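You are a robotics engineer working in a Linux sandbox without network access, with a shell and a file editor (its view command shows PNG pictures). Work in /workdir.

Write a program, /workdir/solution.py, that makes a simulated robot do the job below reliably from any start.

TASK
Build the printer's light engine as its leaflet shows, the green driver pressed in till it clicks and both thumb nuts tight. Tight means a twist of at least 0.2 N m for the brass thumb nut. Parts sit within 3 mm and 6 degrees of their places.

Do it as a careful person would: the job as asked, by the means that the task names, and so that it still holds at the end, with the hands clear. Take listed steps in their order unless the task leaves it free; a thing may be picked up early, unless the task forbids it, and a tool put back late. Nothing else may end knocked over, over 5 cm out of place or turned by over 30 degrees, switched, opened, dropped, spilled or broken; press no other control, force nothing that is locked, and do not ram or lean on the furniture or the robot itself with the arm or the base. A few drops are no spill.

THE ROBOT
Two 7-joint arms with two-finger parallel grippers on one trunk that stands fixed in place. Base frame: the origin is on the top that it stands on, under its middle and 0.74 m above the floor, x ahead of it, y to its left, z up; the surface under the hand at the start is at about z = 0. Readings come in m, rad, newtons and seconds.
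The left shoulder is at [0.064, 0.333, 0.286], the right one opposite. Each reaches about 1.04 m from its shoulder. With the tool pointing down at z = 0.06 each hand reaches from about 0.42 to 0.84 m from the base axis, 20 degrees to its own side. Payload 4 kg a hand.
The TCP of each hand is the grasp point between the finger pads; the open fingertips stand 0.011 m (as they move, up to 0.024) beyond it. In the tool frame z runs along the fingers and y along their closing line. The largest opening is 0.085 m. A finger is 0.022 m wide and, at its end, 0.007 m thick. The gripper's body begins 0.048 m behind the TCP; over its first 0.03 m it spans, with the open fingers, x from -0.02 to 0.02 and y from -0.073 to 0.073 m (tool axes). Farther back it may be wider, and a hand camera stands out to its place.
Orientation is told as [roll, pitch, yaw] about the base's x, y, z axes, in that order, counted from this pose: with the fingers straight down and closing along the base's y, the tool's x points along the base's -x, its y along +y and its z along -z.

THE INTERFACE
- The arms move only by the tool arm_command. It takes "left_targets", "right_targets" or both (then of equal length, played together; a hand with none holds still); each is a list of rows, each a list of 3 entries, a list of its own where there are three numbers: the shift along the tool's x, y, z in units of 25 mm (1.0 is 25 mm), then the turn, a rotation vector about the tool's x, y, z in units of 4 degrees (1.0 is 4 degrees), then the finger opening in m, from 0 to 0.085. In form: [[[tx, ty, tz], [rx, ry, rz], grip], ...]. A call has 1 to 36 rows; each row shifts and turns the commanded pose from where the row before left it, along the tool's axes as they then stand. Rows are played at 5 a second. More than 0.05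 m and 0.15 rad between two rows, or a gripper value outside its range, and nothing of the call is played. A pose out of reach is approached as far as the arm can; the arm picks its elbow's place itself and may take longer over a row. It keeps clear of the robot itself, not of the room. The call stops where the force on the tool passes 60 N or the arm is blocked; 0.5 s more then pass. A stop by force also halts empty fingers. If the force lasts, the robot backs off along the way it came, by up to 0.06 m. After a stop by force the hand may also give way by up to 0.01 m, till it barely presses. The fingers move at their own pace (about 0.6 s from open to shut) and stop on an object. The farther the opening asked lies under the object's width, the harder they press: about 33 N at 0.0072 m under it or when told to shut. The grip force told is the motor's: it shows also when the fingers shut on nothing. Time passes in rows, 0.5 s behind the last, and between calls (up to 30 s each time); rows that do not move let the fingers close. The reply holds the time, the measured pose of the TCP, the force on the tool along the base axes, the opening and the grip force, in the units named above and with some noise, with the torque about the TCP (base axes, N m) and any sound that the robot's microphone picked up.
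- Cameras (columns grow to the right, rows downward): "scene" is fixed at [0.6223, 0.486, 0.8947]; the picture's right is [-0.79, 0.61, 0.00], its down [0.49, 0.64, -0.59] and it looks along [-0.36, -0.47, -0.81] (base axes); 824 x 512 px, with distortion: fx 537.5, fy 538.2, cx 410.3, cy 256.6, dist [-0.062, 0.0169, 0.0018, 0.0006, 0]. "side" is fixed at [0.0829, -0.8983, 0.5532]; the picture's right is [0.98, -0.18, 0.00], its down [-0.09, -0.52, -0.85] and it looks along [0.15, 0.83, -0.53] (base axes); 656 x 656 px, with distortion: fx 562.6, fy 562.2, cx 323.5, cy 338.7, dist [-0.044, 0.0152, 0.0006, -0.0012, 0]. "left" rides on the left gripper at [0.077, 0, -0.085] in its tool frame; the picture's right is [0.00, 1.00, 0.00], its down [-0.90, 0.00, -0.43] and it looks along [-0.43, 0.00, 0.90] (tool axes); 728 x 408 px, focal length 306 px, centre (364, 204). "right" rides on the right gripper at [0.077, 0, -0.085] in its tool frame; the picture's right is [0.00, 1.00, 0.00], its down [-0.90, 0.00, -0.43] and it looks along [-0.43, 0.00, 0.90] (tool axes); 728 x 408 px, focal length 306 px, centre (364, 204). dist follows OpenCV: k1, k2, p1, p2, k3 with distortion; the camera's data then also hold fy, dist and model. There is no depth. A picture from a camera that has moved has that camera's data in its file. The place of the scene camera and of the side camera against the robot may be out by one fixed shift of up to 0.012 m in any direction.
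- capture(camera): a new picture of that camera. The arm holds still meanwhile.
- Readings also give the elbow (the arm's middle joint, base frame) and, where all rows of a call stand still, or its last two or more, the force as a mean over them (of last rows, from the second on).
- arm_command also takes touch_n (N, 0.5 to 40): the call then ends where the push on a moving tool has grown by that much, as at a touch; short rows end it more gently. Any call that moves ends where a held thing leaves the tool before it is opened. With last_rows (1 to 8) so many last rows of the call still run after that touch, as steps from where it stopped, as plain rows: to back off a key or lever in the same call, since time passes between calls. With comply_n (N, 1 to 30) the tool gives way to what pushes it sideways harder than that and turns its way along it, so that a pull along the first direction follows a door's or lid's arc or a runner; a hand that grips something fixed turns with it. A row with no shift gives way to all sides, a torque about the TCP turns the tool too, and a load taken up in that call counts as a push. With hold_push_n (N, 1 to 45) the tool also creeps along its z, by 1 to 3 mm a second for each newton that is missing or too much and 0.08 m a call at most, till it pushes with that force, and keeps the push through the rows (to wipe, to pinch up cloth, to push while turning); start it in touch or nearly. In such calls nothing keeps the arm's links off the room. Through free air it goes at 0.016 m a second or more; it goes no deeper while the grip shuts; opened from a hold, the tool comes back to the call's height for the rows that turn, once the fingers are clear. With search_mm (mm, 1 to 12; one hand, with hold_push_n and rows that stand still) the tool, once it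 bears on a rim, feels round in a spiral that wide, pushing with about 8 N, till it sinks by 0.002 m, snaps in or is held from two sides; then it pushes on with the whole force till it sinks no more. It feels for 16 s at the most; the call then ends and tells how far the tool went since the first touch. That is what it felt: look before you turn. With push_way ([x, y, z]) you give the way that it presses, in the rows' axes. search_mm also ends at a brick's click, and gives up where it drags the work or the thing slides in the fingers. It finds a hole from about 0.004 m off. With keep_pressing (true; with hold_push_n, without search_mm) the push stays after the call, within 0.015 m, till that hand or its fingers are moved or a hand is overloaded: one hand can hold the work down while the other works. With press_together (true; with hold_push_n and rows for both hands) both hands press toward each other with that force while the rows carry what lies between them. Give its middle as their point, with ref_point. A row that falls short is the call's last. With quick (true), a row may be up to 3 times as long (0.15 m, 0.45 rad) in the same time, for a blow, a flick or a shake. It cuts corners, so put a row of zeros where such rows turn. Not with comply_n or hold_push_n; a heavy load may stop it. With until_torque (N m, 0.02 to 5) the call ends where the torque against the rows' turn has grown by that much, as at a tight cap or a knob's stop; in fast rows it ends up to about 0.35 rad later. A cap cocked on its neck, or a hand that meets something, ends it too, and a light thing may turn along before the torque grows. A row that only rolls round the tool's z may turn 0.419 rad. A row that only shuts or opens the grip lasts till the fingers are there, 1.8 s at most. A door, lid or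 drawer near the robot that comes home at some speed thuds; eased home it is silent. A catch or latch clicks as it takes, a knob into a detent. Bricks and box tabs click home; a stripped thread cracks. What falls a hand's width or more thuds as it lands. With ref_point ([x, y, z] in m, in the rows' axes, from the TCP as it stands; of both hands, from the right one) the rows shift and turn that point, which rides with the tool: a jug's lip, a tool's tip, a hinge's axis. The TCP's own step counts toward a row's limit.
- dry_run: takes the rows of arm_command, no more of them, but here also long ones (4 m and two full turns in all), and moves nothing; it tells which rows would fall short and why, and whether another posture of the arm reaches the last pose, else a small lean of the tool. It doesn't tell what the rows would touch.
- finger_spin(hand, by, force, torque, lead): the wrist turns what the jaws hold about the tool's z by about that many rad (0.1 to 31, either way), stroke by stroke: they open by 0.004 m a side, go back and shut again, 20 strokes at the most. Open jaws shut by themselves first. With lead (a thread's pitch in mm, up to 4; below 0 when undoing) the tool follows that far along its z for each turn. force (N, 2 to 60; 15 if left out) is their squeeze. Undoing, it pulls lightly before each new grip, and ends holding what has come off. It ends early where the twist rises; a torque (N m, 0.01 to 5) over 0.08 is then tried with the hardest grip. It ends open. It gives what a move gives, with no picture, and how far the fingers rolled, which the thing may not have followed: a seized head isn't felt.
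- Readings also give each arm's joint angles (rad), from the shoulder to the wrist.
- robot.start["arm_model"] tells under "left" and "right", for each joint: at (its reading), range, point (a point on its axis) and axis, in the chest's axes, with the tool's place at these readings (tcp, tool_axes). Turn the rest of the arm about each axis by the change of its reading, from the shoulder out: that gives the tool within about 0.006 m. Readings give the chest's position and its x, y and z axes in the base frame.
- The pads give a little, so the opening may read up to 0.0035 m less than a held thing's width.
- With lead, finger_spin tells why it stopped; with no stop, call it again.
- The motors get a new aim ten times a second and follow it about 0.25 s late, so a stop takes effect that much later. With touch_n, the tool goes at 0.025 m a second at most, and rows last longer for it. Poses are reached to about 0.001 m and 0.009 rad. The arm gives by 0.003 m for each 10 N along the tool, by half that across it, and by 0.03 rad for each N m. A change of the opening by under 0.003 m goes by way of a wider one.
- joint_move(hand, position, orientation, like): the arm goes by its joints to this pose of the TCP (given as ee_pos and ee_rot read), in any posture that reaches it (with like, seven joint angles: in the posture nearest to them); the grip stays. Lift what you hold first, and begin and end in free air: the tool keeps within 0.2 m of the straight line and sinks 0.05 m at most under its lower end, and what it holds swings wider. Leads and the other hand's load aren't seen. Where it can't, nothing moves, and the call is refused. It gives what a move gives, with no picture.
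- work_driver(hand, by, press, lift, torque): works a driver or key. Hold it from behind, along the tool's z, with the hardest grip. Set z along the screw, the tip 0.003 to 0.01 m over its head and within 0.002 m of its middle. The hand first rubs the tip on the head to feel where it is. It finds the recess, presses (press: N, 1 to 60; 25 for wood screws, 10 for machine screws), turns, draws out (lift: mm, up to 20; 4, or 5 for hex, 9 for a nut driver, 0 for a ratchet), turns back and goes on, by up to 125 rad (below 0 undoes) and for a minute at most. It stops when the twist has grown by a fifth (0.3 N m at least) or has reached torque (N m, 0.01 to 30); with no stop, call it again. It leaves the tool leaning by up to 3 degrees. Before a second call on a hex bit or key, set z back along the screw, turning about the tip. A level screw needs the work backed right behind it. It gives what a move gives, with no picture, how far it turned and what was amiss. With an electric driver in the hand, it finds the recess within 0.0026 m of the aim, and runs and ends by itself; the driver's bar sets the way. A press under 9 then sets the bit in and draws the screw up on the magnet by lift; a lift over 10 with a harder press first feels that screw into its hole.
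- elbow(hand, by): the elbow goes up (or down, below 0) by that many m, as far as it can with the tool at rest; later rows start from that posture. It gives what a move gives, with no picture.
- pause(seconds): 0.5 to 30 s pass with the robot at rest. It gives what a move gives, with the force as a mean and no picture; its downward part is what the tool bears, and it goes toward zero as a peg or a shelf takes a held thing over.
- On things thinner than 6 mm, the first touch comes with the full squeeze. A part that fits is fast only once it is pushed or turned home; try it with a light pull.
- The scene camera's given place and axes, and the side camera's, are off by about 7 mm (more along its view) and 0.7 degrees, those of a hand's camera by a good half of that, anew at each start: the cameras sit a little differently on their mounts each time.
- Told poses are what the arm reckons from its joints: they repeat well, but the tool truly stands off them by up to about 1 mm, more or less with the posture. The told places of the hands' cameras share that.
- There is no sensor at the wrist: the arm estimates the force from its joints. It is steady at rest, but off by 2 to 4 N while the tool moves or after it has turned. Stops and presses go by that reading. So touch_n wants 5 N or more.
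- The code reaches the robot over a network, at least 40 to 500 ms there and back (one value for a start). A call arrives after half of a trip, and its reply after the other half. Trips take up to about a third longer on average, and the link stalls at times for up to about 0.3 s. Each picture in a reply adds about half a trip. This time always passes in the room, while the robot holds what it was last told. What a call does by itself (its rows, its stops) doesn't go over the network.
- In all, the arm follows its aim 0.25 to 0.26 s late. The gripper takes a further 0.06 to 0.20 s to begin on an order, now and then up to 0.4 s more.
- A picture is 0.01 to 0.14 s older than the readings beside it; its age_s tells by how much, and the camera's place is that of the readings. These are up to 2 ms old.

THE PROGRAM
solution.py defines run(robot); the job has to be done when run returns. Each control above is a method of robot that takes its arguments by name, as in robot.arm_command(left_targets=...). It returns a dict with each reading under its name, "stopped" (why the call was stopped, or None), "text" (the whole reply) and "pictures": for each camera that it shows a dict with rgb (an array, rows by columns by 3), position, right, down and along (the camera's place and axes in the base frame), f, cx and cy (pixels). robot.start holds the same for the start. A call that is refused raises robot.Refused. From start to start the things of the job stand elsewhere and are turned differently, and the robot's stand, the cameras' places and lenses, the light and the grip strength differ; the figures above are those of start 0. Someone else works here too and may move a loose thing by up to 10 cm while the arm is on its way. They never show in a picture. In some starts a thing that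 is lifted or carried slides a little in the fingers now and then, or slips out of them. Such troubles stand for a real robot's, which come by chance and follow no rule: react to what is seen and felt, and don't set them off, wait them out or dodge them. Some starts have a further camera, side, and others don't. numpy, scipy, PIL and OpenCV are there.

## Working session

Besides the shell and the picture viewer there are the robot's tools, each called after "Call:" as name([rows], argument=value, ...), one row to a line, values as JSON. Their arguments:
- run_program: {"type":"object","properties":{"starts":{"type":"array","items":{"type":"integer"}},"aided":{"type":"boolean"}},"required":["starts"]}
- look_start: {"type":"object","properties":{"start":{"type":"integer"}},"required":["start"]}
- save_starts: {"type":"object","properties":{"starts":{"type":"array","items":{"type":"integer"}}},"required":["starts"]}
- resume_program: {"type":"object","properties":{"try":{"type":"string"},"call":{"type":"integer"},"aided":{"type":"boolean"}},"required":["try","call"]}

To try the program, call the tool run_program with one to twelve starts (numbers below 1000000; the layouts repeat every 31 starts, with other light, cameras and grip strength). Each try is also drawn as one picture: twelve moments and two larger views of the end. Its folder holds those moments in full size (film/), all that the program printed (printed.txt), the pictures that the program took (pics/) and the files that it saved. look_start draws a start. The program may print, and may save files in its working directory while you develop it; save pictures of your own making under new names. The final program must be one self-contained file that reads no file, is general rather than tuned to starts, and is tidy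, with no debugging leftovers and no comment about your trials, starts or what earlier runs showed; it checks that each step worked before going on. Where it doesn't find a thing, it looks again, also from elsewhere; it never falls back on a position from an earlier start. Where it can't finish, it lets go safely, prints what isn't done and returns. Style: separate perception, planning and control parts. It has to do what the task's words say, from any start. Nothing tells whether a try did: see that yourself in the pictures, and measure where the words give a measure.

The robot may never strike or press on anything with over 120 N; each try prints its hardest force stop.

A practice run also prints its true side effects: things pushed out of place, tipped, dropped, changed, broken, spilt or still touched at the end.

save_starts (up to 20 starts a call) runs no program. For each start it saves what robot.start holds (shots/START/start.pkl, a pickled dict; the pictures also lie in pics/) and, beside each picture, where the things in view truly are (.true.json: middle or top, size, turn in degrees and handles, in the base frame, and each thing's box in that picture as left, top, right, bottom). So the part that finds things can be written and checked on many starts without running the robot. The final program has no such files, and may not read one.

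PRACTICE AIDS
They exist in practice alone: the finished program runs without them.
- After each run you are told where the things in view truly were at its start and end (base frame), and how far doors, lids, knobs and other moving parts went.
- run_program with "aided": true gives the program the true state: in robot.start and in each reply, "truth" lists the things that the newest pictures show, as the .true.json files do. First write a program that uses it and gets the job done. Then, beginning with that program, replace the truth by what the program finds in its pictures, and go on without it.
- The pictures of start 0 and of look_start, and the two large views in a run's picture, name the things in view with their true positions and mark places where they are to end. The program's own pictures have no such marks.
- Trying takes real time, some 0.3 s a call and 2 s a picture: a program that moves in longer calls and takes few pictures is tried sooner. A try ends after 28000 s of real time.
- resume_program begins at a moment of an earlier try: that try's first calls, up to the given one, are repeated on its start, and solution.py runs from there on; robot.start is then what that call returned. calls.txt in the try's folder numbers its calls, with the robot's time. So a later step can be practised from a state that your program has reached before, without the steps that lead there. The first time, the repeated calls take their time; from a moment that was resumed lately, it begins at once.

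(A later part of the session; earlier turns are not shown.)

```bash
cd /workdir && cat src/30_chain.py src/32_room.py src/34_plan.py src/40_arm.py dev/x7.py
```

```text
# =============================================================================
# PLANNING
# =============================================================================

class Chain:
    """One arm's kinematics. Postures have the elbow up and the third joint at zero."""

    SPARE = np.transpose([(0.1, 0.05, 0, 0.18, 0.1, 0.05, 0.15),
                          (-0.1, -0.05, 0, -0.04, -0.1, -0.05, -0.15)])

    def __init__(self, start, hand):
        model = start["arm_model"][hand]
        chest = twist(start["chest position"])
        chest[:3, :3] = np.transpose(start["chest axes"])
        self.limits = model["range"] + self.SPARE
        self.points = apply(chest, model["point"])
        self.axes = unit(np.array(model["axis"]) @ chest[:3, :3].T)
        tool = twist(model["tcp"])
        tool[:3, :3] = Rotation.from_matrix(np.transpose(model["tool_axes"])).as_matrix()
        upright = self.links(-np.array(model["at"]))
        self.points = np.array([apply(link, point) for link, point in zip(upright, self.points)])
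        self.axes = np.array([link[:3, :3] @ axis for link, axis in zip(upright, self.axes)])
        self.rest = upright[-1] @ chest @ tool
        self.shoulder = np.r_[self.points[0, :2], self.points[1, 2]]
        self.elbow = self.points[3]
        self.wrist = np.r_[self.points[4, :2], self.points[5, 2]]

    def links(self, joints):
        """How each link has moved from where it is with all joints at zero."""
        frames = [np.eye(4)]
        for point, axis, angle in zip(self.points, self.axes, joints):
            step = twist(turn=axis * angle)
            step[:3, 3] = point - step[:3, :3] @ point
            frames.append(frames[-1] @ step)
        return frames[1:]

    def tool(self, joints):
        return self.links(joints)[-1] @ self.rest

    def posture(self, tool):
        """The joint angles that reach the pose with room to spare, or None."""
        x, y, z = apply(tool @ inverse(self.rest), self.wrist) - self.shoulder
        sideways = self.wrist[1] - self.shoulder[1]
        upper, fore = self.elbow[2] - self.shoulder[2], self.wrist[2] - self.elbow[2]
        out = np.sqrt(max(x * x + y * y - sideways ** 2, 0))
        cosine = (out ** 2 + z ** 2 - upper ** 2 - fore ** 2) / (2 * upper * fore)
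        if abs(cosine) > 1 or out < 0.05:
            return None
        bend = np.arccos(cosine)
        lean = np.arctan2(out, z) - np.arctan2(fore * np.sin(bend), upper + fore * cosine)
        swing = np.arctan2(y, x) - np.arctan2(sideways, out)
        rest = inverse(pose(yaw=swing) @ twist(turn=(0, lean + bend, 0))) @ tool @ inverse(self.rest)
        angles = [swing, lean, 0, bend, np.arctan2(rest[1, 2], rest[0, 2]),
                  np.arccos(np.clip(rest[2, 2], -1, 1)), np.arctan2(rest[2, 1], -rest[2, 0])]
        joints = wrap(angles * np.sign(self.axes.sum(axis=1)))
        inside = (joints > self.limits[:, 0]) & (joints < self.limits[:, 1])
        return joints if inside.all() else None

    def limbs(self, joints):
        """Balls that fill the arm from its foot to the elbow, and from there to the wrist."""
        links = self.links(joints)
        elbow, wrist = apply(links[2], self.elbow), apply(links[4], self.wrist)
        foot = self.shoulder * (1, 1, 0)
        inner = [beads(foot, self.shoulder, 0.052), beads(foot + (0, 0, 0.22), self.shoulder, 0.07),
                 beads(self.shoulder, elbow, 0.06)]
        return np.vstack(inner), np.vstack([np.r_[elbow, 0.07], beads(elbow, wrist, 0.052)])


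LIFT = 0.115         # how high a part is lifted before it is carried
NEAR = 0.04          # how far over a part the hand has a last look
PICK_SLACK = 0.011   # how much wider than a part the fingers come down
LEAVE_SLACK = 0.006  # and how much wider they leave it


@functools.lru_cache(maxsize=None)
def hand_balls(opening):
    """Balls, in the tool frame, that fill the two fingers' ends, and the rest of the hand."""
    tip, half = fingertip(opening), opening / 2
    fingers = []
    body = [beads((0, 0, -0.1), (0, 0, -0.27), 0.047), [(-0.04, 0, -0.11, 0.028), (0, 0, -0.31, 0.07)],
            beads((0.08, -0.012, -0.1), (0.08, 0.012, -0.1), 0.026),
            beads((0.055, -0.025, -0.16), (0.055, 0.025, -0.16), 0.03)]
    for side in (-1, 1):
        pad, back = side * (half + 0.0037), side * (half + 0.009)
        fingers += [beads((-0.0075, pad, tip - up), (0.0075, pad, tip - up), 0.0037)[::2]
                    for up in (0.0035, 0.012, 0.024)]
        fingers.append(beads((0, back, tip - 0.01), (0, back, tip - 0.04), 0.007))
        body.append(beads((0, side * (half + 0.016), tip - 0.054), (0, side * 0.05, -0.085), 0.018))
    return np.vstack(fingers), np.vstack(body)


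class Room:
    """All that one arm has to keep clear of."""

    POLE = beads((0, 0, 0.11), (-0.26, 0, 1.1), 0.026)

    def __init__(self, chain, terrain, solids, other_arm):
        self.chain, self.terrain, self.solids = chain, terrain, solids
        self.robot = np.vstack([self.POLE, other_arm])

    def gap_to_things(self, balls):
        gap = 0.05
        for shape, place in self.solids:
            local = apply(inverse(place), balls[:, :3])
            if (np.linalg.norm(local, axis=1) - balls[:, 3]).min() < shape.radius + gap:
                gap = min(gap, (shape.distance(local) - balls[:, 3]).min())
        return gap

    def gaps(self, joints, opening, load=None):
        """How near the arm, less its fingers' ends, is to known things and to unknown ones."""
        inner, forearm = self.chain.limbs(joints)
        body = hand_balls(opening)[1]
        hand = moved_balls(self.chain.tool(joints), body if load is None else np.vstack([body, load]))
        balls = np.vstack([hand, forearm])
        centres, radii = balls[:, :3], balls[:, 3]
        known = min(ball_gap(hand, inner), ball_gap(balls, self.robot), self.gap_to_things(hand),
                    (np.minimum(ROBOT_FEET.distance(centres), centres[:, 2]) - radii).min(),
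                    (self.terrain.wall_distance(centres) - radii).min() + 0.01)
        return known, (self.terrain.distance(centres) - radii).min()

    def above(self, tool):
        """The pose from which the hand comes down to this one: straight over it, if it reaches there."""
        inward = unit((self.chain.shoulder - tool[:3, 3]) * (1, 1, 0))
        for back in (0, 0.02, 0.04, 0.06):
            above = twist(back * inward) @ raised(tool, LIFT)
            if self.chain.posture(twist(-0.005 * inward) @ above) is not None:
                return above
        return raised(tool, LIFT)

    def strain(self, tool, opening, from_above=True):
        """How tight it is for the hand at this pose: 0 in the open, inf if it can't be there."""
        if self.chain.posture(tool) is None:
            return np.inf
        way = [tool, raised(tool, NEAR), self.above(tool)] if from_above else [tool]
        postures = [self.chain.posture(step) for step in way]
        if any(joints is None for joints in postures):
            return np.inf
        fingers = moved_balls(tool, hand_balls(opening)[0])
        fingers = self.gap_to_things(np.vstack([fingers + (0, 0, up, 0) for up in (0, 0.01, 0.02)]))
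        known, unknown = np.min([self.gaps(joints, opening) for joints in postures], axis=0)
        if fingers < -0.5 * MM or known < 3 * MM or unknown < -0.06:
            return np.inf
        spare = np.abs(np.array(postures)[:, :, None] - self.chain.limits).min()
        lacks = (4 - fingers / MM) / 2, (0.03 - known) / 0.007, (0.02 - unknown) / 0.012, (0.15 - spare) / 0.12
        return (np.maximum(lacks, 0) ** 2).sum()

    def route(self, start, goal, opening, load=None):
        """The postures to go by, or None where no way is clear."""
        fingers = hand_balls(opening)[0]
        load = fingers if load is None else np.vstack([fingers, load])
        ends = [self.gaps(joints, opening, load) for joints in (start, goal)]
        wanted = np.minimum(np.min(ends, axis=0) - 0.004, (0.03, 0.02))
        ways = [[start] + first + last[::-1] + [goal]
                for first in self._ways_out(start) for last in self._ways_out(goal)]
        allowed = np.array([0.7 * max(wanted[0], 0.005), 0.03])
        best, least_lack = None, 1
        for way in sorted(ways, key=lambda way: np.abs(np.diff(way, axis=0)).sum() + len(way)):
            lack = 0
            for joints in np.vstack([joint_steps(*leg, 0.07) for leg in zip(way, way[1:])]):
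                lack = max(lack, *((wanted - self.gaps(joints, opening, load)) / allowed))
                if lack >= least_lack:
                    break
            if lack < 0.1:
                return way[1:]
            if lack < least_lack:
                best, least_lack = way[1:], lack
        return best

    def _ways_out(self, joints):
        """Ways from a posture up into free air."""
        tool = self.chain.tool(joints)
        inward = unit((self.chain.shoulder - tool[:3, 3]) * (1, 1, 0))
        upright = np.r_[joints[0], 0.1, 0, 1.3, 0, 1.6, joints[6]]
        ways = [[], [upright]]
        for back in (0, 0.1, -0.1):
            above = self.chain.posture(twist(back * inward) @ raised(tool, max(0.34 - tool[2, 3], 0.05)))
            if above is not None:
                ways += [[above], [above, upright]]
        return ways


def ball_gap(these, those):
    return (distance_matrix(these[:, :3], those[:, :3]) - these[:, 3:] - those[:, 3]).min()


def joint_steps(start, end, step):
    """Postures evenly spread after the start up to the end. The last joint counts for less."""
    span = np.abs((end - start) * (1, 1, 1, 1, 0.6, 0.6, 0.2)).max()
    return np.linspace(start, end, int(span / step) + 2)[1:]


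LOOKOUTS = [(-50, 0.42, 0), (-20, 0.42, 30), (30, 0.38, 30), (35, 0.28, 0), (85, 0.28, 15)]
FURTHER_LOOKOUTS = [(120, 0.3, 20), (85, 0.45, 20), (55, 0.5, 25), (10, 0.55, 30), (-22, 0.64, 30),
                    (-50, 0.6, 25), (-10, 0.3, 0)]


def lookouts(chain, table):
    """Postures from which the camera overlooks the table.

    Each entry gives the bearing away from the other arm, the distance and the outward lean.
    """
    for bearing, distance, lean in table:
        foot = pose(*chain.shoulder[:2], 0, bearing * DEG * np.sign(chain.shoulder[1]))
        joints = chain.posture(foot @ pose(distance, 0, 0.36, np.pi) @ leaning(lean * DEG))
        if joints is not None:
            yield joints


def leaning(angle):
    """The tool pointing down, then leant so that its fingers point toward the camera's side."""
    return twist(turn=(0, angle, 0)) @ TOOL_DOWN


def parking(joints):
    """The posture in which an arm is out of the other's way."""
    return np.r_[0.25, 0, 0, 0.45, 0, 1.5, np.clip(joints[6], -1.5, 1.5)]


def arm_balls(chain, joints):
    return np.vstack(chain.limbs(joints) + (moved_balls(chain.tool(joints), np.vstack(hand_balls(0.085))),))


@dataclasses.dataclass(eq=False)
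class Grip:
    frame: np.ndarray    # the tool's pose in the part's frame
    width: float
    lean: float
    cost: float


@dataclasses.dataclass
class Stance:
    """How a hand stands to a thing, or to the place that the thing goes to."""

    cost: float
    turn: np.ndarray = None    # from that pose to the pose that the thing has in the grip
    opening: float = None


@dataclasses.dataclass
class Transfer:
    """One hand takes a thing to a goal."""

    cost: float
    hand: str = None
    thing: Thing = None
    grip: Grip = None
    taking: Stance = None
    putting: Stance = None
    goal: np.ndarray = None
    to_seat: bool = False


def cheaper(*options):
    return min(options, key=lambda option: option.cost)


@functools.lru_cache(maxsize=None)
def grips(kind):
    """The grips on this kind of part, the plainest first."""
    found = []
    for rank, (turn, width, tip, offset) in enumerate(kind.holds):
        for lean in np.array([0, 12, -12, 24, -24, 34, -34, 44]) * DEG:
            ends = pose(offset * MM, 0, tip * MM + 0.011 * abs(np.sin(lean)), turn * DEG)
            found.append(Grip(ends @ leaning(lean) @ pose(z=-fingertip(width * MM)), width * MM, lean,
                              1.5 * (rank > 0) + (lean / 0.2) ** 2 * (1.4 if lean < 0 else 1)))
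    return sorted(found, key=lambda grip: grip.cost)


def alike_turns(kind):
    count = 18 if kind.round else 2
    return [pose(yaw=2 * np.pi * i / count) for i in range(count)]


def free_stroke(room, tool):
    """How far the hand can screw a nut on from this pose in one stroke, and how tight that is."""
    stroke, strain = 0, 0
    for angle in np.arange(0.4, 2.9, 0.4):
        here = room.strain(tool @ pose(yaw=angle), 0.04, from_above=False)
        if here > (8 if stroke > 0.6 else 30):
            break
        stroke, strain = angle - 0.2, max(strain, here)
    return stroke, strain / 2 + (2.6 / stroke if stroke > 0.5 else np.inf)


def wrist_cost(room, tool):
    joints = room.chain.posture(tool)
    return 0.5 if joints is None else 0.05 * joints[6] ** 2


def taking_stance(room, kind, grip, place):
    """The best way to take a thing. If need be the fingers come down askew and turn it as they shut."""
    best = Stance(np.inf)
    between = pose(apply(grip.frame, (0, 0, fingertip(grip.width)))[0])
    for skew in np.array([0, 20, -20, 38, -38] if grip.width < 0.04 and not kind.round else [0]) * DEG:
        opening = round((grip.width + 0.022 * abs(np.sin(skew))) / np.cos(skew) + PICK_SLACK, 4)
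        for alike in alike_turns(kind):
            turn = alike @ between @ pose(yaw=skew) @ inverse(between)
            tool, cost = place @ turn @ grip.frame, 25 * abs(skew)
            if skew and room.gap_to_things(moved_balls(place @ turn, outline_balls(kind))) < 2 * MM:
                cost += 25
            if cost < best.cost:
                cost += room.strain(tool, opening)
                best = cheaper(best, Stance(cost + wrist_cost(room, tool), turn, opening))
    return best


def putting_stance(room, kind, grip, place, screwing):
    best, opening = Stance(np.inf), grip.width + LEAVE_SLACK
    for turn in alike_turns(kind):
        tool = place @ turn @ grip.frame
        cost = room.strain(tool, opening)
        if screwing and cost < best.cost:
            cost += free_stroke(room, tool)[1]
        best = cheaper(best, Stance(cost + wrist_cost(room, tool @ pose(yaw=1.3 * screwing)), turn, opening))
    return best


def outline_balls(kind):
    return np.pad(kind.shape.points[::9], ((0, 0), (0, 1)))


class Planner:
    """Chooses the hand, the grip and the turns for the next step, given each hand's room."""

    DETOUR = 6

    def __init__(self, scene, rooms, busy_hand):
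        self.scene, self.rooms, self.busy_hand = scene, rooms, busy_hand
        self.known = {}

    def _once(self, method, hand, thing, grip, place, *more):
        key = method, hand, thing, grip, place.tobytes()
            self.known[key] = method(self.rooms(hand, thing), thing.kind, grip, place, *more)

    def transfer(self, thing, source, goal, to_seat, limit):
        """The best transfer, or one of infinite cost where none costs less than the limit."""
        best = Transfer(np.inf)
        screwing = to_seat and thing.kind is NUT
        for grip, hand in itertools.product(grips(thing.kind), HANDS):
            cost = grip.cost * (1 if to_seat else 0.5) + 0.5 * (hand != self.busy_hand)
            if cost >= limit or (screwing and grip.lean):
                continue
            taking = self._once(taking_stance, hand, thing, grip, source)
            if cost + taking.cost < limit:
                putting = self._once(putting_stance, hand, thing, grip, goal, screwing)
                if cost + taking.cost + putting.cost < limit:
                    limit = cost + taking.cost + putting.cost
                    best = Transfer(limit, hand, thing, grip, taking, putting, goal, to_seat)
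        return best

    def toward(self, things, goal):
        """The next transfer that brings one of the things to the goal, if need be by way of the table."""
        best = Transfer(np.inf)
        for thing in things:
            best = cheaper(best, self.transfer(thing, thing.place, goal, True, best.cost))
        limit = best.cost - self.DETOUR
        for thing in things if limit > 1 else ():
            for spot in itertools.islice(self.free_spots(thing), 16 if thing.kind.round else 48):
                second = self.transfer(thing, spot, goal, True, limit)
                first = self.transfer(thing, thing.place, spot, False, max(0, min(limit, 1e3) - second.cost))
                if first.cost + second.cost < limit:
                    best, limit = first, first.cost + second.cost - 0.5
        return best

    def tightening(self, nut):
        """The hand and the stance for screwing on a nut that sits on its stud."""
        stances = {hand: putting_stance(self.rooms(hand, nut), NUT, grips(NUT)[0], nut.place, True)
                   for hand in HANDS}
        hand = min(HANDS, key=lambda hand: stances[hand].cost + (hand != self.busy_hand))
        return hand, stances[hand]

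    def free_spots(self, thing):
        """Poses on bare table with room round them, the handiest first."""
        terrain, others = self.scene.terrain, self.scene.solids(thing)
        middle = (self.scene.sink.place[:2, 3] + thing.place[:2, 3] + (0.8, 0)) / 4
        cells = terrain.grid[::4, ::4][terrain.height[::4, ::4] == 0]
        outline = thing.kind.shape.points[::5] * (1, 1, 0)
        for x, y in cells[np.argsort(np.linalg.norm(cells - middle, axis=1))]:
            for yaw in (0,) if thing.kind.round else np.arange(4) * np.pi / 4:
                ground = apply(pose(x, y, 0, yaw), outline)
                if (terrain.distance(ground).min() > 0.04
                        and all(shape.distance(apply(inverse(place), ground)).min() > 0.025
                                for shape, place in others if distance(place, pose(x, y)) < 0.3)
                        and not overlaps(thing.kind, pose(x, y, 0, yaw), others)):
                    yield pose(x, y, 0, yaw)


# =============================================================================
# CONTROL
# =============================================================================

class Trouble(Exception):
    """A step did not work."""


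class Arm:
    """One arm with its gripper and camera. The aim is the pose that it was last told."""

    def __init__(self, robot, hand):
        self.robot, self.hand = robot, hand
        self.chain, self.camera = Chain(robot.start, hand), Camera(robot.start, hand)
        self.opening = 0.085
        self.reply = robot.start
        self.aim = self.tool

    @property
    def tool(self):
        return told_tool(self.reply, self.hand)

    @property
    def joints(self):
        return np.array(self.reply[self.hand + "_joint angles"])

    @property
    def width(self):
        return self.reply[self.hand + "_grip_width"]

    def view(self, reply):
        return View(self.camera, reply["pictures"][self.hand], self.width)

    def look(self):
        return self.view(self.robot.capture(camera=self.hand))

    def follow(self, route):
        """Goes through the postures by the joints, and comes to rest."""
        for posture in route:
            for joints in joint_steps(self.joints, posture, 1.1):
                aim = self.chain.tool(joints)
                angles = Rotation.from_matrix((aim @ TOOL_DOWN)[:3, :3]).as_euler("xyz")
                self.reply = self.robot.joint_move(hand=self.hand, position=aim[:3, 3].tolist(),
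                                                   orientation=angles.tolist(), like=joints.tolist())
                self.aim = aim
                if self.reply["stopped"]:
                    self.aim = self.tool
                    raise Trouble("the arm stopped on its way: " + self.reply["stopped"])
        self.reply = self.robot.pause(seconds=0.5)
import pickle,time
def run(robot):
    arms=[Arm(robot,h) for h in HANDS];st=robot.start
    T=Terrain([(x,y,0) for x in(-.2,.1) for y in(-.395,.395)]+[p['position'] for p in st['pictures'].values()]+[st[h+k] for h in HANDS for k in('_ee_pos','_elbow')])
    for a in arms:T.add(a.view(st));T.settle([])
    room=lambda a:Room(a.chain,T,[],arm_balls(arms[a is arms[0]].chain,arms[a is arms[0]].joints))
    out=[]
    def go(a,q,tag):
        r=room(a).route(a.joints,q,.085)
        if r is None:print(a.hand,tag,'no route');return False
        try:a.follow(r)
        except robot.Refused as e:print(a.hand,tag,'refused',e,a.joints,q.round(2));return False
        if np.abs(a.joints-q).max()>.2:print(a.hand,tag,len(r),(a.joints-q).round(2))
        return True
    go(arms[1],parking(arms[1].joints),'park')
    for a in arms:
        for i,l in enumerate(LOOKOUTS+FURTHER_LOOKOUTS):
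            for q in lookouts(a.chain,[l]):
                if min(room(a).gaps(q,.085,hand_balls(.085)[0]))<.02:print(a.hand[0],i,'skip',end='; ');continue
                if go(a,q,i):
                    p=robot.capture(camera=a.hand);T.add(a.view(p));T.settle([]);out.append((i,a.hand,a.width,p['pictures'][a.hand]))
        go(a,parking(a.joints),'park')
    print('time',a.reply['time_s'])
    pickle.dump((st,out),open('survey.pkl','wb'))
```

```bash
cd /workdir && cat dev/lib.py dev/x_base.py dev/x_vis.py dev/x4.py dev/x5.py dev/x6.py dev/a16.py dev/p1.py dev/fake.py
```

```text
import glob,pickle,time,sys,os,json
for _f in sorted(glob.glob('/workdir/src/*.py')):exec(compile(open(_f).read(),_f,'exec'))
np.set_printoptions(precision=3,suppress=True,linewidth=200)
def start_of(s):return pickle.load(open(f'/workdir/shots/{s}/start.pkl','rb'))
def draw(sights,sc=2,crop=False,label=''):
    v=sights[0][0]
    im=cv2.resize((255*(v.rgb[...,::-1]/255.)**.65).astype(np.uint8),None,fx=sc,fy=sc,interpolation=cv2.INTER_CUBIC);al=[]
    for k,s in enumerate(sights):
        t=Trace(*s,2);uv=(t.pixels+.5)*sc-.5
        if k==0 or crop!='first':al.append(uv)
        for p,ok in zip(uv,t.strength*np.exp(-t.offset**2)>.4):cv2.circle(im,tuple(np.round(p*16).astype(int)),10,(0,200,0) if ok else (0,0,255),-1,cv2.LINE_AA,4)
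    al=np.vstack(al)
    if crop and not len(al):return im[:20,:20]
    if crop:
        lo=np.maximum(al.min(0)-25,0).astype(int);hi=(al.max(0)+25).astype(int);im=im[lo[1]:hi[1],lo[0]:hi[0]].copy()
    cv2.putText(im,label,(3,14),0,.5,(0,255,255),1)
    return im
def pack(ims,name,W=1900):
    x=y=h=0;pos=[]
    for i in ims:
        if x+i.shape[1]>W and x:x=0;y+=h;h=0
        pos.append((x,y));x+=i.shape[1]+3;h=max(h,i.shape[0]+3)
    S=np.zeros((y+h,max(p[0]+i.shape[1] for p,i in zip(pos,ims)),3),np.uint8)
    for (x,y),i in zip(pos,ims):S[y:y+i.shape[0],x:x+i.shape[1]]=i
    k=min(1,(1.7e6/S[...,0].size)**.5);cv2.imwrite(f'/workdir/v/{name}.png',cv2.resize(S,None,fx=k,fy=k,interpolation=cv2.INTER_AREA))
def six(T):return np.r_[T[:3,3]/MM,turn_of(T)/DEG].round(2)
def xshots(run,s=0):
    st=start_of(s);cams={h:Camera(st,h) for h in HANDS}
    return cams,{t:View(cams[h],p,r[h+'_grip_width']) for t,h,r,p in pickle.load(open(f'/workdir/runs/{run}/shots.pkl','rb'))}
EL=twist(np.array([1.34,1.53,1.23])*MM,np.array([6.3,-.8,-.63])*MM)
ER=twist(np.array([-2.84,1.97,-7.67])*MM,np.array([8.7,-1.01,.25])*MM)
def dimfit(mk,d0,groups,ds=1.5,reaches=(3,2,2,1.5,1.5),first=(5,4,3,2)):
    """groups: list of (views, P, hiders, sigma4); shape dims shared"""
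    keys=list(d0);nv=sum(len(g[0]) for g in groups)
    sig=np.array(sum([list(g[3]) for g in groups],[])+[2e-4]*3*nv+[ds]*len(keys));x=np.zeros(len(sig))
    def build(x):
        sh=mk({k:d0[k]+x[len(x)-len(keys)+i] for i,k in enumerate(keys)});out=[];o=4*len(groups)
        for j,(vs,P,h,_) in enumerate(groups):
            for v in vs:out.append((v,sh,twist(x[o:o+3])@P@pose(*x[4*j:4*j+4]),h));o+=3
        return out
    for n,reach in enumerate(tuple(first)+tuple(reaches)):
        B=build(x);T=[Trace(*b,reach) for b in B];idx=[]
        for b,t in zip(B,T):
            P,_=b[1].edges(inverse(inverse(b[0].pose)@b[2])[:3,3])
            from scipy.spatial import cKDTree
            idx.append((cKDTree(P).query(t.points)[1],len(P)))
        J=[]
        for k in range(len(x)):
            e=x.copy();e[k]+=sig[k]*1e-6;col=[]
            for b,t,(i,m) in zip(build(e),T,idx):
                M=inverse(b[0].pose)@b[2];P,_=b[1].edges(inverse(M)[:3,3])
                col.append(((b[0].pixels(apply(M,P[i]))-t.pixels)*t.across).sum(1)*1e6 if len(P)==m else np.zeros(len(i)))
            J.append(np.concatenate(col)*(n>=len(first) or k<len(x)-len(keys)))
        J=np.array(J).T;d=np.concatenate([t.offset for t in T]);w0=np.concatenate([4*t.length*t.strength for t in T]);dx=x*0
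        for it in range(5):
            r=d-J@dx;w=w0/(1+(r/(0.25*reach))**2)**2;H=J.T@(J*w[:,None])+np.eye(len(x));dx=np.linalg.solve(H,J.T@(w*d)-x/sig)
        x=x+dx*sig
    sd=np.sqrt(np.diag(np.linalg.inv(H)))*sig
    print('agree %.2f'%agreement(build(x)),(x[:4*len(groups)]*1000).round(1),'; '.join('%s %.2f(%.2f)'%(k,d0[k]+x[len(x)-len(keys)+i],sd[len(x)-len(keys)+i]) for i,k in enumerate(keys)))
    return build(x)

KIND={'heat sink':'sink','lamp bar':'bar','lens holder':'holder','domed lens':'lens','cooling fan':'fan','light hood':'hood','driver module':'driver','brass thumb nut':'nut'}
SURV=[0,1,2,3,5,8,9,11,14,15,16,17]
def survey_of(s,first=False,run='016'):
    st,out=pickle.load(open(f'/workdir/runs/{run}_start{s}/survey.pkl','rb'))
    cams={h:Camera(st,h) for h in HANDS};V=[]
    for i,h,w,p in [(-1,h,st[h+'_grip_width'],st['pictures'][h]) for h in HANDS]+out:
        if i<5 or not first:V.append(View(cams[h],p,w));V[-1].tag=h[0]+str(i)
    return st,cams,V
def truth_of(s):
    from layouts import things
    return [(KIND[t['name']],pose(*t['centre'][:2],0,t['yaw']*DEG)) for t in things(s) if t['name'] in KIND]
def bgr(v,sc=1,label=''):
    im=cv2.resize((255*(v.rgb[...,::-1]/255.)**.8).astype(np.uint8),None,fx=sc,fy=sc,interpolation=cv2.INTER_AREA if sc<1 else cv2.INTER_CUBIC);cv2.putText(im,label,(3,14),0,.5,(0,255,255),1);return im
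K=dict(sink=SINK,bar=BAR,holder=HOLDER,lens=LENS,fan=FAN,driver=DRIVER,hood=HOOD,nut=NUT);SHAPES={k:v.shape for k,v in K.items()}

import time,pickle
np.set_printoptions(precision=4,suppress=True,linewidth=200)
def fingertip(w): return np.sqrt(0.0575**2-(w/2-0.0057)**2)-0.033
SHOTS=[]
class Hand:
    def __init__(s,robot,n):
        s.r=robot;s.n=n;s.last=robot.start;s.opening=0.085;s.aim=told_tool(s.last,n)
        s.chain=Chain(pickle.load(open('/workdir/shots/0/start.pkl','rb')),n)
    def note(s,tag,r):
        s.last=r;s.tool=told_tool(r,s.n);n=s.n
        extra=[l for l in r['text'].split('\n') if not l.startswith(('left_','right_','time_s','chest','stopped')) and 'joints allow' not in l]
        print(n[0],tag,r['time_s'],'z%.1f'%(s.tool[2,3]/MM),'err',((s.tool-s.aim)[:3,3]/MM).round(1),(turn_of(s.tool@inverse(s.aim))*1000).round(),'F',r[n+'_ft_force'],r[n+'_torque'],'w',r[n+'_grip_width'],r[n+'_grasp_force'],r['stopped'],extra)
        return r
    def travel(s,T):
        q=s.chain.posture(T);s.aim=T
        return s.note('travel',s.r.joint_move(hand=s.n,position=list(T[:3,3]),orientation=list(Rotation.from_matrix((T@TOOL_DOWN)[:3,:3]).as_euler('xyz')),like=list(q)))
    def go(s,T,step=0.03,opening=None,still=0,tag='go',**kw):
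        if opening is not None:s.opening=opening
        D=inverse(s.aim)@T;rv=turn_of(D);n=max(1,int(np.ceil(max(np.linalg.norm(D[:3,3])/step,np.linalg.norm(rv)/0.12))))
        rows=[[list(twist(turn=-rv*i/n)[:3,:3]@D[:3,3]/n/0.025),list(rv/n/DEG/4),s.opening] for i in range(n)]+[[[0,0,0],[0,0,0],s.opening]]*still
        s.aim=T;r=s.note(tag,s.r.arm_command(**{s.n+'_targets':rows},**kw))
        if r['stopped'] or 'hold_push_n' in kw:s.aim=s.tool
        return r
    def grip(s,w): return s.go(s.aim,opening=w,tag='grip')
    def shot(s,tag):
        p=s.r.capture(camera=s.n);SHOTS.append((tag,s.n,{k:v for k,v in s.last.items() if k!='pictures'},p['pictures'][s.n]));pickle.dump(SHOTS,open('shots.pkl','wb'))
        return p

ST=pickle.load(open('/workdir/shots/0/start.pkl','rb'))
CAM={h:Camera(ST,h) for h in HANDS}
for c in CAM.values():c.offset=np.array([.3,1.25,0])*MM
CAM['left'].error=twist(np.array([1.34,1.53,1.23])*MM,np.array([6.3,-.8,-.63])*MM)
SINK=[pose(.3115,-.0406,0,-93*DEG)]
def six(T):return np.r_[T[:3,3]/MM,turn_of(T)/DEG].round(2)
def G(w,tip,yaw=0,x=0): return pose(x,0,tip+fingertip(w),yaw*DEG)@TOOL_DOWN
def look(H,tag):
    p=H.shot(tag);H.truth=p.get('truth',[]);return View(CAM[H.n],p['pictures'][H.n],H.last[H.n+'_grip_width'])
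def truth(H,name,P):
    t=[t for t in H.truth if name in t['name'].split()[-1] or name in t['name'] and name=='driver']
    if t:
        t=min(t,key=lambda t:np.linalg.norm(t['centre'][:2]-P[:2,3]));print('  truth',t['centre'],t['yaw'],t['tilt'],'want',P[:3,3],heading(P)/DEG)
def pick(H,name,P,g,w,op=0.016):
    print('---',name)
    H.travel(raised(P@g,0.13));H.go(raised(P@g,0.04),opening=min(.085,w+op),still=1);v=look(H,name+' pre')
    f=lambda x:[(v,SHAPES[name],P@pose(*x),[])];x=align(f,[.002,.002,.0003,.02 if name not in('lens','nut') else 1e-6],[4,3,2,1.5]);P=P@pose(*x)
    H.go(P@g,0.01);H.grip(max(0,w-0.008));H.go(raised(P@g,0.13),0.02);H.held=inverse(g)
def put(H,name,T,g,w,hover,force=10,miss=(0,0),**kw):
    P=SINK[0]@T
    H.travel(raised(P@g,0.13-P[2,3]))
    H.go(raised(P@g,hover+.004),0.02,still=1)
    for k in range(2):
        v=look(H,name+' hover')
        f=lambda x:[(v,SHAPES[name],v.tool@twist(x[:3],x[3:])@H.held,[])]
        x=align(f,[.001,.0005,.001,.003,.01,.003],[4,3,2,1.5]);H.held=twist(x[:3],x[3:])@H.held;a=agreement(f(x*0))
        f=lambda x:[(v,SHAPES['sink'],SINK[0]@pose(*x),[(SHAPES[name],v.tool@H.held)]+PLACED)]
        y=align(f,[.001,.001,.0005,.005],[4,3,2,1.5]);P=SINK[0]@pose(*y)@T@pose(*miss)
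        print('  held',six(g@H.held),a,'sink',y*1000,agreement(f(y)),'off',six(inverse(P)@v.tool@H.held))
        if k==0:H.go(raised(P@inverse(H.held),hover),still=1)
    H.go(raised(H.aim,-hover-0.004),0.002,touch_n=force,tag='insert',**kw)
    print('  off',six(inverse(P)@H.tool@H.held));H.P=P
    return (inverse(P)@H.tool@H.held)[2,3]
PLACED=[]
def leave(H,name,w):
    look(H,name+' in')
    H.grip(w+0.006);H.go(raised(H.aim,0.03),0.01,still=1);look(H,name+' left');truth(H,name,H.P);H.go(raised(H.aim,0.17-H.aim[2,3]));PLACED.append((SHAPES[name],H.P))
def seat(H,gap):
    if gap>0.004:
        H.go(H.aim,still=3,hold_push_n=10,search_mm=3,tag='search');print('  off',six(inverse(H.P)@H.tool@H.held))
CAM['right'].error=twist(np.array([-2.84,1.97,-7.67])*MM,np.array([8.7,-1.01,.25])*MM)
def run(robot):
    R=Hand(robot,'right')
    S=SINK[0]
    for n,T in(('bar',pose(0,.028,.034)),('holder',pose(0,.028,.043)),('lens',pose(0,.028,.0435)),('fan',pose(0,.0795,.006)),('driver',pose(0,-.078,.006))):PLACED.append((SHAPES[n],S@T))
    g=G(.003,.030,0,-.021);pick(R,'hood',pose(.342,-.293,0,184*DEG),g,.003);seat(R,put(R,'hood',pose(0,0,.034,np.pi),g,.003,.020));leave(R,'hood',.003)
    for yaw,z,t in((-90,.03,0),(-180,.03,0),(-250,.035,25)):
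        R.travel(pose(.284,-.497,.14,yaw*DEG)@twist(turn=(0,t*DEG,0))@TOOL_DOWN);R.go(raised(R.aim,z-.14),still=1,opening=.06);look(R,'nut%d%d'%(yaw,t));R.go(raised(R.aim,.1))
def run(robot):
    R=Hand(robot,'right');R.opening=.06
    S=SINK[0]
    for n,T in(('hood',pose(0,0,.034)),('fan',pose(0,.0795,.006)),('driver',pose(0,-.078,.006))):PLACED.append((SHAPES[n],S@T))
    off=lambda:print('  off',six(inverse(R.P)@R.tool@R.held),R.last['right_joint angles'])
    g=G(.0265,.004);pick(R,'nut',pose(.2833,-.497,0,180*DEG),g,.0265);put(R,'nut',pose(.094,0,.079,-100*DEG),g,.0265,.012,8);look(R,'a');off()
    R.note('spin',robot.finger_spin(hand='right',by=6,lead=1,force=15));off();look(R,'b');truth(R,'nut',R.P)
    R.note('spin',robot.finger_spin(hand='right',by=12,lead=1,force=15,torque=0.3));off();look(R,'c');truth(R,'nut',R.P)
def run(robot):
    R=Hand(robot,'right');R.opening=.04;R.P=SINK[0]@pose(.094,0,.079);t=time.time()
    for k in range(2):
        R.note('spin',robot.finger_spin(hand='right',by=31,lead=1,force=15,torque=0.3));print(time.time()-t,R.last['right_joint angles'],[k for k in R.last if 'right' not in k and 'left' not in k]);look(R,'c');truth(R,'nut',R.P)
        print([l for l in R.last['text'].split('\n') if not l.startswith(('left_','right_','chest'))])
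    R.aim=R.tool;R.grip(0.015);R.go(R.aim,still=2)
    for i in range(3):R.go(R.aim@pose(yaw=.012),still=2)
    R.grip(.04);look(R,'c');truth(R,'nut',R.P)
from lib import *
from multiprocessing import Pool
cv2.setNumThreads(1)
cal=pickle.load(open('/tmp/cal.pkl','rb'))
def one(s):
    st,c,V=survey_of(s,s!=17);T=truth_of(s)
    for v in V[:2]:find_pads(v)
    sc=Scene(st);su=Survey(sc)
    for v in V:su.add(v)
    su.calibrate(list(c.values()))
    for v in V[:2]:find_pads(v)
    su.calibrate(list(c.values()))
    G=su.groups();sc.things=[g[0] for g in G];sc.terrain.settle(sc.solids())
    err=[min((distance(t.place,Q)*1000,0 if t.kind.round else abs(wrap(heading(t.place)-heading(Q),2*np.pi if k=='sink' else np.pi))/DEG) for k,Q in T if K[k] is t.kind) for t in sc.things]
    sc.lacking=lambda k:20;sc2=sc.things;sc.things=[];X=[(t.kind.name,round(float(su.weight(g)),2)) for t,g in su.groups() if min(distance(t.place,Q) for k,Q in T if K[k] is t.kind)>.005];sc.things=sc2;del sc.lacking
    print(s,len(G),np.max(err,0).round(1),'min w %.2f'%min(su.weight(g) for t,g in G),X,flush=True)
    pickle.dump((sc.terrain.height,[(t.kind.name,t.place) for t in sc.things],{h:c[h].error for h in HANDS}),open(f'/workdir/dev/scene{s}.pkl','wb'))
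    T=sc.terrain;w=T.wall_distance(T.grid.reshape(-1,2)).reshape(T.CELLS)>0
    im=np.dstack([255-T.height*600]*3);im[~w,0]=0;im[T.outlines[0]<0,1]*=.6
    return cv2.resize(np.uint8(im[::-1,::-1])[30:165,30:230],None,fx=2,fy=2,interpolation=0)
if __name__=='__main__':pack(Pool(2).map(one,SURV),'a',1250)
from lib import *
from multiprocessing import Pool
def scene_of(s):
    st=start_of(s);sc=Scene(st);T=sc.terrain
    if s in SURV:T.height=pickle.load(open(f'/workdir/dev/scene{s}.pkl','rb'))[0]
    else:
        for h in HANDS:T.add(View(Camera(st,h),st['pictures'][h],.085))
        T.height[(T.grid[...,0]>-.09)&(T.grid[...,0]<.45)&(abs(T.grid[...,1])<.7)]=0
    sc.things=[Thing(K[k],P) for k,P in truth_of(s)];sc.settle();return st,sc
def one(s):
    st,sc=scene_of(s);ch={h:Chain(st,h) for h in HANDS};o=dict(zip(HANDS,HANDS[::-1]));park=parking(np.zeros(7));q={h:park for h in HANDS}
    rooms=lambda h,*t:Room(ch[h],sc.terrain,sc.solids(*t),arm_balls(ch[o[h]],park));busy='right';log=[];t0=time.time()
    for kind in STEPS:
        log.append('|'+kind.name.split()[-1][:4])
        for seat in kind.seats:
            for k in range(3):
                tr=Planner(sc,rooms,busy).toward([t for t in sc.of(kind) if t.seat is None],sc.sink.place@seat)
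                if tr.hand is None:log.append('FAIL');break
                if busy!=tr.hand:
                    if rooms(busy).route(q[busy],parking(q[busy]),.05) is None:log.append('NOPARK')
                    q[busy]=parking(q[busy])
                h=busy=tr.hand;g=tr.grip
                a,b=[ch[h].posture(rooms(h).above(P@g.frame)) for P in(tr.thing.place@tr.taking.turn,tr.goal@tr.putting.turn)]
                load=moved_balls(inverse(g.frame),np.c_[kind.shape.points[::9],0*kind.shape.points[::9,0]])
                r=[rooms(h).route(q[h],a,.05),rooms(h,tr.thing).route(a,b,g.width,load)];q[h]=b
                log.append('%s%s%.0f%s%s'%(('' if tr.to_seat else 'S')+'K'*bool(tr.taking.opening>g.width+.012),h[0],tr.cost,'/%d'%round(g.lean/DEG) if g.lean else '',''.join('X' if x is None else '' if len(x)==1 else '*'*(len(x)-1) for x in r)))
                tr.thing.place=tr.goal
                if tr.to_seat:
                    if kind is NUT:log.append('(%.1f)'%free_stroke(rooms(h,tr.thing),tr.goal@tr.putting.turn@g.frame)[0])
                    tr.thing.seat=seat;break
    print(s,' '.join(log),'%.0fs'%(time.time()-t0),flush=True)
if __name__=='__main__':Pool(2).map(one,[int(a) for a in sys.argv[1:]] or range(20),1)
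from lib import *
class Fake:
    class Refused(Exception):pass
    def __init__(s,n):s.start=start_of(n);s.r=dict(s.start)
    def joint_move(s,hand,position,orientation,like):
        s.r=dict(s.r);s.r[hand+'_ee_pos']=position;s.r[hand+'_ee_rot']=orientation;s.r[hand+'_joint angles']=like;return s.r
    def pause(s,seconds):return s.r
    def capture(s,camera):return s.r
if __name__=='__main__':
    exec(open('x7.py').read());os.chdir('/tmp')
    for n in range(20):t=time.time();print('==',n);run(Fake(n));print(time.time()-t)
```

```bash
cd /workdir && ls runs/014_start0 runs/014_start0/film | head -40; tail -c 3500 runs/014_start0/printed.txt; tail -20 runs/014_start0/calls.txt | cut -c1-200
```

```text
runs/014_start0:
calls.txt
film
film.png
pics
printed.txt
shots.pkl
solution.py

runs/014_start0/film:
00_388s.png
01_388s.png
02_450s.png
03_450s.png
04_450s.png
05_475s.png
06_475s.png
07_527s.png
08_527s.png
09_527s.png
10_549s.png
11_549s.png
r spin 526.7 z107.3 err [-0.9  0.8 -1.1] [   0.   13. 1873.] F [-2.1, -1.0, 1.1] [0.17, -0.24, -0.22] w 0.0393 0.0 the twist at the wrist rose to the torque asked for ['fingers rolled: 5.341', 'strokes: 4']
87.26419925689697 [1.318, 0.445, 0.853, 2.234, -0.532, 0.682, -1.527] ['stopped', 'text', 'time_s', 'chest position', 'chest axes', 'fingers rolled', 'strokes', 'truth', 'pictures']
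  truth [0.306, -0.134, 0.086] 112.0 0 want [ 0.3066 -0.1345  0.079 ] -93.0
['time_s: 526.7', 'fingers rolled: 5.341', 'strokes: 4', 'stopped: the twist at the wrist rose to the torque asked for']
r spin 539.1 z107.1 err [-0.9  0.5 -1.3] [   0.   12. 1770.] F [-2.2, -0.5, 0.4] [-0.05, -0.29, -0.2] w 0.0393 0.1 the twist at the wrist rose to the torque asked for ['fingers rolled: 0.035', 'strokes: 2']
116.9453113079071 [1.332, 0.45, 0.876, 2.236, -0.55, 0.688, -1.611] ['stopped', 'text', 'time_s', 'chest position', 'chest axes', 'fingers rolled', 'strokes', 'truth', 'pictures']
  truth [0.306, -0.134, 0.086] 107.0 0 want [ 0.3066 -0.1345  0.079 ] -93.0
['time_s: 539.1', 'fingers rolled: 0.035', 'strokes: 2', 'stopped: the twist at the wrist rose to the torque asked for']
r grip 541.0 z107.1 err [ 0.  -0.1  0. ] [0. 0. 0.] F [-1.8, -0.7, 1.0] [0.07, -0.14, 0.02] w 0.0261 33.0 None []
r go 542.5 z107.1 err [-0.1 -0.1  0. ] [0. 0. 0.] F [-0.7, -0.4, 1.5] [0.15, 0.19, -0.2] w 0.0261 33.1 None []
r go 543.9 z107.1 err [ 0.  -0.1  0. ] [0. 0. 7.] F [-1.0, 0.0, 1.5] [-0.08, 0.03, -0.16] w 0.0261 33.0 None []
r go 545.4 z107.1 err [ 0.  -0.1  0. ] [ 0.  0. 12.] F [-2.0, -1.0, 0.7] [0.0, -0.22, 0.05] w 0.0261 33.0 None []
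r go 546.9 z107.1 err [0. 0. 0.] [ 1. -1. 10.] F [-2.1, -1.0, 0.6] [0.16, -0.41, 0.01] w 0.0261 32.9 None []
r grip 548.4 z107.1 err [0. 0. 0.] [0. 0. 8.] F [-2.0, -2.2, 0.9] [0.29, -0.23, -0.17] w 0.0405 0.0 None []
  truth [0.306, -0.134, 0.086] 106.0 0 want [ 0.3066 -0.1345  0.079 ] -93.0
158 476.8 s arm_command
159 478.2 s arm_command
160 479.7 s arm_command
161 481.2 s arm_command
162 482.6 s arm_command
163 484.1 s arm_command
164 485.5 s arm_command
165 486.8 s arm_command
166 487.1 s capture
167 526.7 s finger_spin
168 527.0 s capture
169 539.1 s finger_spin
170 539.4 s capture
171 541.0 s arm_command
172 542.5 s arm_command
173 543.9 s arm_command
174 545.4 s arm_command
175 546.9 s arm_command
176 548.4 s arm_command
177 548.7 s capture
```

```bash
cd /workdir && python3 -c "
import cv2
a=cv2.imread('start0/pics/000_scene.png');print(a.shape)
b=cv2.imread('runs/014_start0/film.png');print(b.shape)
"; cat runs/012_start0/printed.txt | cut -c1-220 | tail -40; cat shots/0/pics/000_scene.true.json | head -c 1500
```

```text
(512, 824, 3)
(1000, 1280, 3)
--- nut
r travel 286.0 z158.0 err [ 0.6 -0.1 -0. ] [-0.  2.  0.] F [-0.1, 2.5, -2.8] [-0.44, 0.06, -0.2] w 0.0603 0.1 None []
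r go 287.9 z67.4 err [-0.1  0.5 -0.6] [2. 4. 0.] F [1.6, 2.4, -1.9] [-0.31, 0.28, -0.1] w 0.0423 0.1 None []
r go 290.3 z27.2 err [ 0.1 -0.1 -0.5] [2. 4. 0.] F [-0.7, 2.0, -1.7] [-0.45, -0.01, -0.01] w 0.0423 0.0 None []
r grip 292.2 z27.5 err [ 0.2 -0.3 -0.2] [2. 2. 0.] F [-1.1, 2.4, -1.0] [-0.36, -0.05, -0.01] w 0.0261 32.1 None []
r go 294.5 z158.2 err [-0.2 -0.1  0.5] [2. 4. 0.] F [0.6, 0.7, -3.0] [-0.15, 0.08, -0.08] w 0.0261 32.1 None []
r travel 300.0 z157.9 err [-0.1  0.4 -0.1] [ 2. -0.  0.] F [3.7, 2.4, -4.0] [-0.39, 0.48, 0.02] w 0.0261 32.0 None []
r go 301.4 z122.9 err [-0.3 -0.  -0.1] [ 2. -0.  0.] F [2.0, 3.2, -1.4] [-0.48, 0.27, 0.04] w 0.0261 32.5 None []
  held [-0.42  0.06  0.97  0.02 -0.19  0.  ] 0.8468509766415758 sink [-1.2268 -0.8483 -1.3     1.4627] 0.560951716205744 off [-0.9   1.21 18.45 -0.05 -0.33 -0.08]
r go 303.2 z116.4 err [ 0.1 -0.7 -0.3] [ 3.  5. -1.] F [2.0, 1.7, -3.7] [-0.29, 0.24, 0.07] w 0.0261 31.9 None []
  held [-0.73  0.04  1.34  0.04 -0.26  0.  ] 0.8502183962840343 sink [-1.0925 -0.763  -1.0892  1.6627] 0.5699698529902226 off [-0.01  0.32 12.39 -0.03 -0.39 -0.08]
r insert 305.5 z112.1 err [ 0.7 -1.3 11.4] [ 2.  3. -1.] F [-0.7, 0.6, 1.3] [-0.11, -0.05, -0.2] w 0.0261 32.3 stopped in row 4 (right hand): the force on the tool changed by as much as was asked; the commanded pose now 
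  off [-1.01  0.9   7.52 -0.07 -0.26 -0.08]
  off [-1.01  0.9   7.52 -0.07 -0.26 -0.08] [0.646, 0.339, -0.026, 2.213, 0.014, 0.59, -0.909]
r spin 328.8 z111.6 err [ 0.2  0.3 -0.5] [    3.    -3. -2854.] F [-3.7, -2.6, 1.3] [0.42, -0.35, 0.14] w 0.0393 0.0 None ['fingers rolled: 6.004', 'strokes: 3']
  off [   0.22    0.83    7.02   -0.58    0.19 -163.6 ] [1.489, 0.531, 1.126, 2.239, -0.696, 0.784, -2.971]
  truth [0.306, -0.134, 0.092] -101.0 0 want [ 0.306  -0.1333  0.0779] 167.09526335439824
r spin 388.2 z110.3 err [ 0.5  0.6 -1.8] [   -1.    -7. -2283.] F [-4.8, -2.1, -0.6] [0.32, -0.59, -0.02] w 0.0393 0.0 None ['fingers rolled: 12.008', 'strokes: 5']
  off [  -0.24    0.9     5.72   -0.36    0.33 -130.88] [1.436, 0.494, 1.028, 2.236, -0.632, 0.74, -2.48]
  truth [0.306, -0.134, 0.09] -68.0 0 want [ 0.306  -0.1333  0.0779] 167.09526335439824
{"time_s": 0.0, "things": [{"name": "heat sink", "centre": [0.312, -0.04, 0.044], "size": [0.22, 0.194, 0.088], "yaw": -93.0, "tilt": 0, "foot_top_z": [0.0, 0.088], "box": [297, 215, 436, 337]}, {"name": "lamp bar", "centre": [0.26, 0.425, 0.005], "size": [0.142, 0.032, 0.009], "yaw": 33.0, "tilt": 0, "foot_top_z": [0.0, 0.009], "box": [534, 399, 570, 487]}, {"name": "lens holder", "centre": [0.232, 0.263, 0.005], "size": [0.142, 0.036, 0.01], "yaw": 179.0, "tilt": 0, "foot_top_z": [0.0, 0.01], "box": [461, 331, 534, 392]}, {"name": "domed lens", "centre": [0.096, -0.035, 0.015], "size": [0.028, 0.028, 0.029], "yaw": -98.0, "tilt": 0, "foot_top_z": [0.0, 0.029], "box": [442, 213, 456, 230]}, {"name": "domed lens", "centre": [0.162, -0.024, 0.015], "size": [0.028, 0.028, 0.029], "yaw": -165.0, "tilt": 0, "foot_top_z": [0.0, 0.029], "box": [422, 231, 436, 248]}, {"name": "domed lens", "centre": [0.151, -0.239, 0.015], "size": [0.028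, 0.028, 0.029], "yaw": -21.0, "tilt": 0, "foot_top_z": [0.0, 0.029], "box": [367, 170, 380, 186]}, {"name": "lamp bar", "centre": [0.042, 0.141, 0.005], "size": [0.142, 0.032, 0.009], "yaw": -75.0, "tilt": 0, "foot_top_z": [0.0, 0.009], "box": [492, 241, 560, 289]}, {"name": "lens holder", "centre": [0.434, 0.171, 0.005], "size": [0.142, 0.036, 0.01], "yaw": -79.0, "tilt": 0, "foot_top_z": [0.0, 0.01], "box": [342, 354, 415, 422]}, {"name": "domed lens", "centre": [0.469, 0.062, 0.015], "size": [0.028, 0.028, 0.029], "yaw": 165.0, "tilt": 0, "foot_t
```

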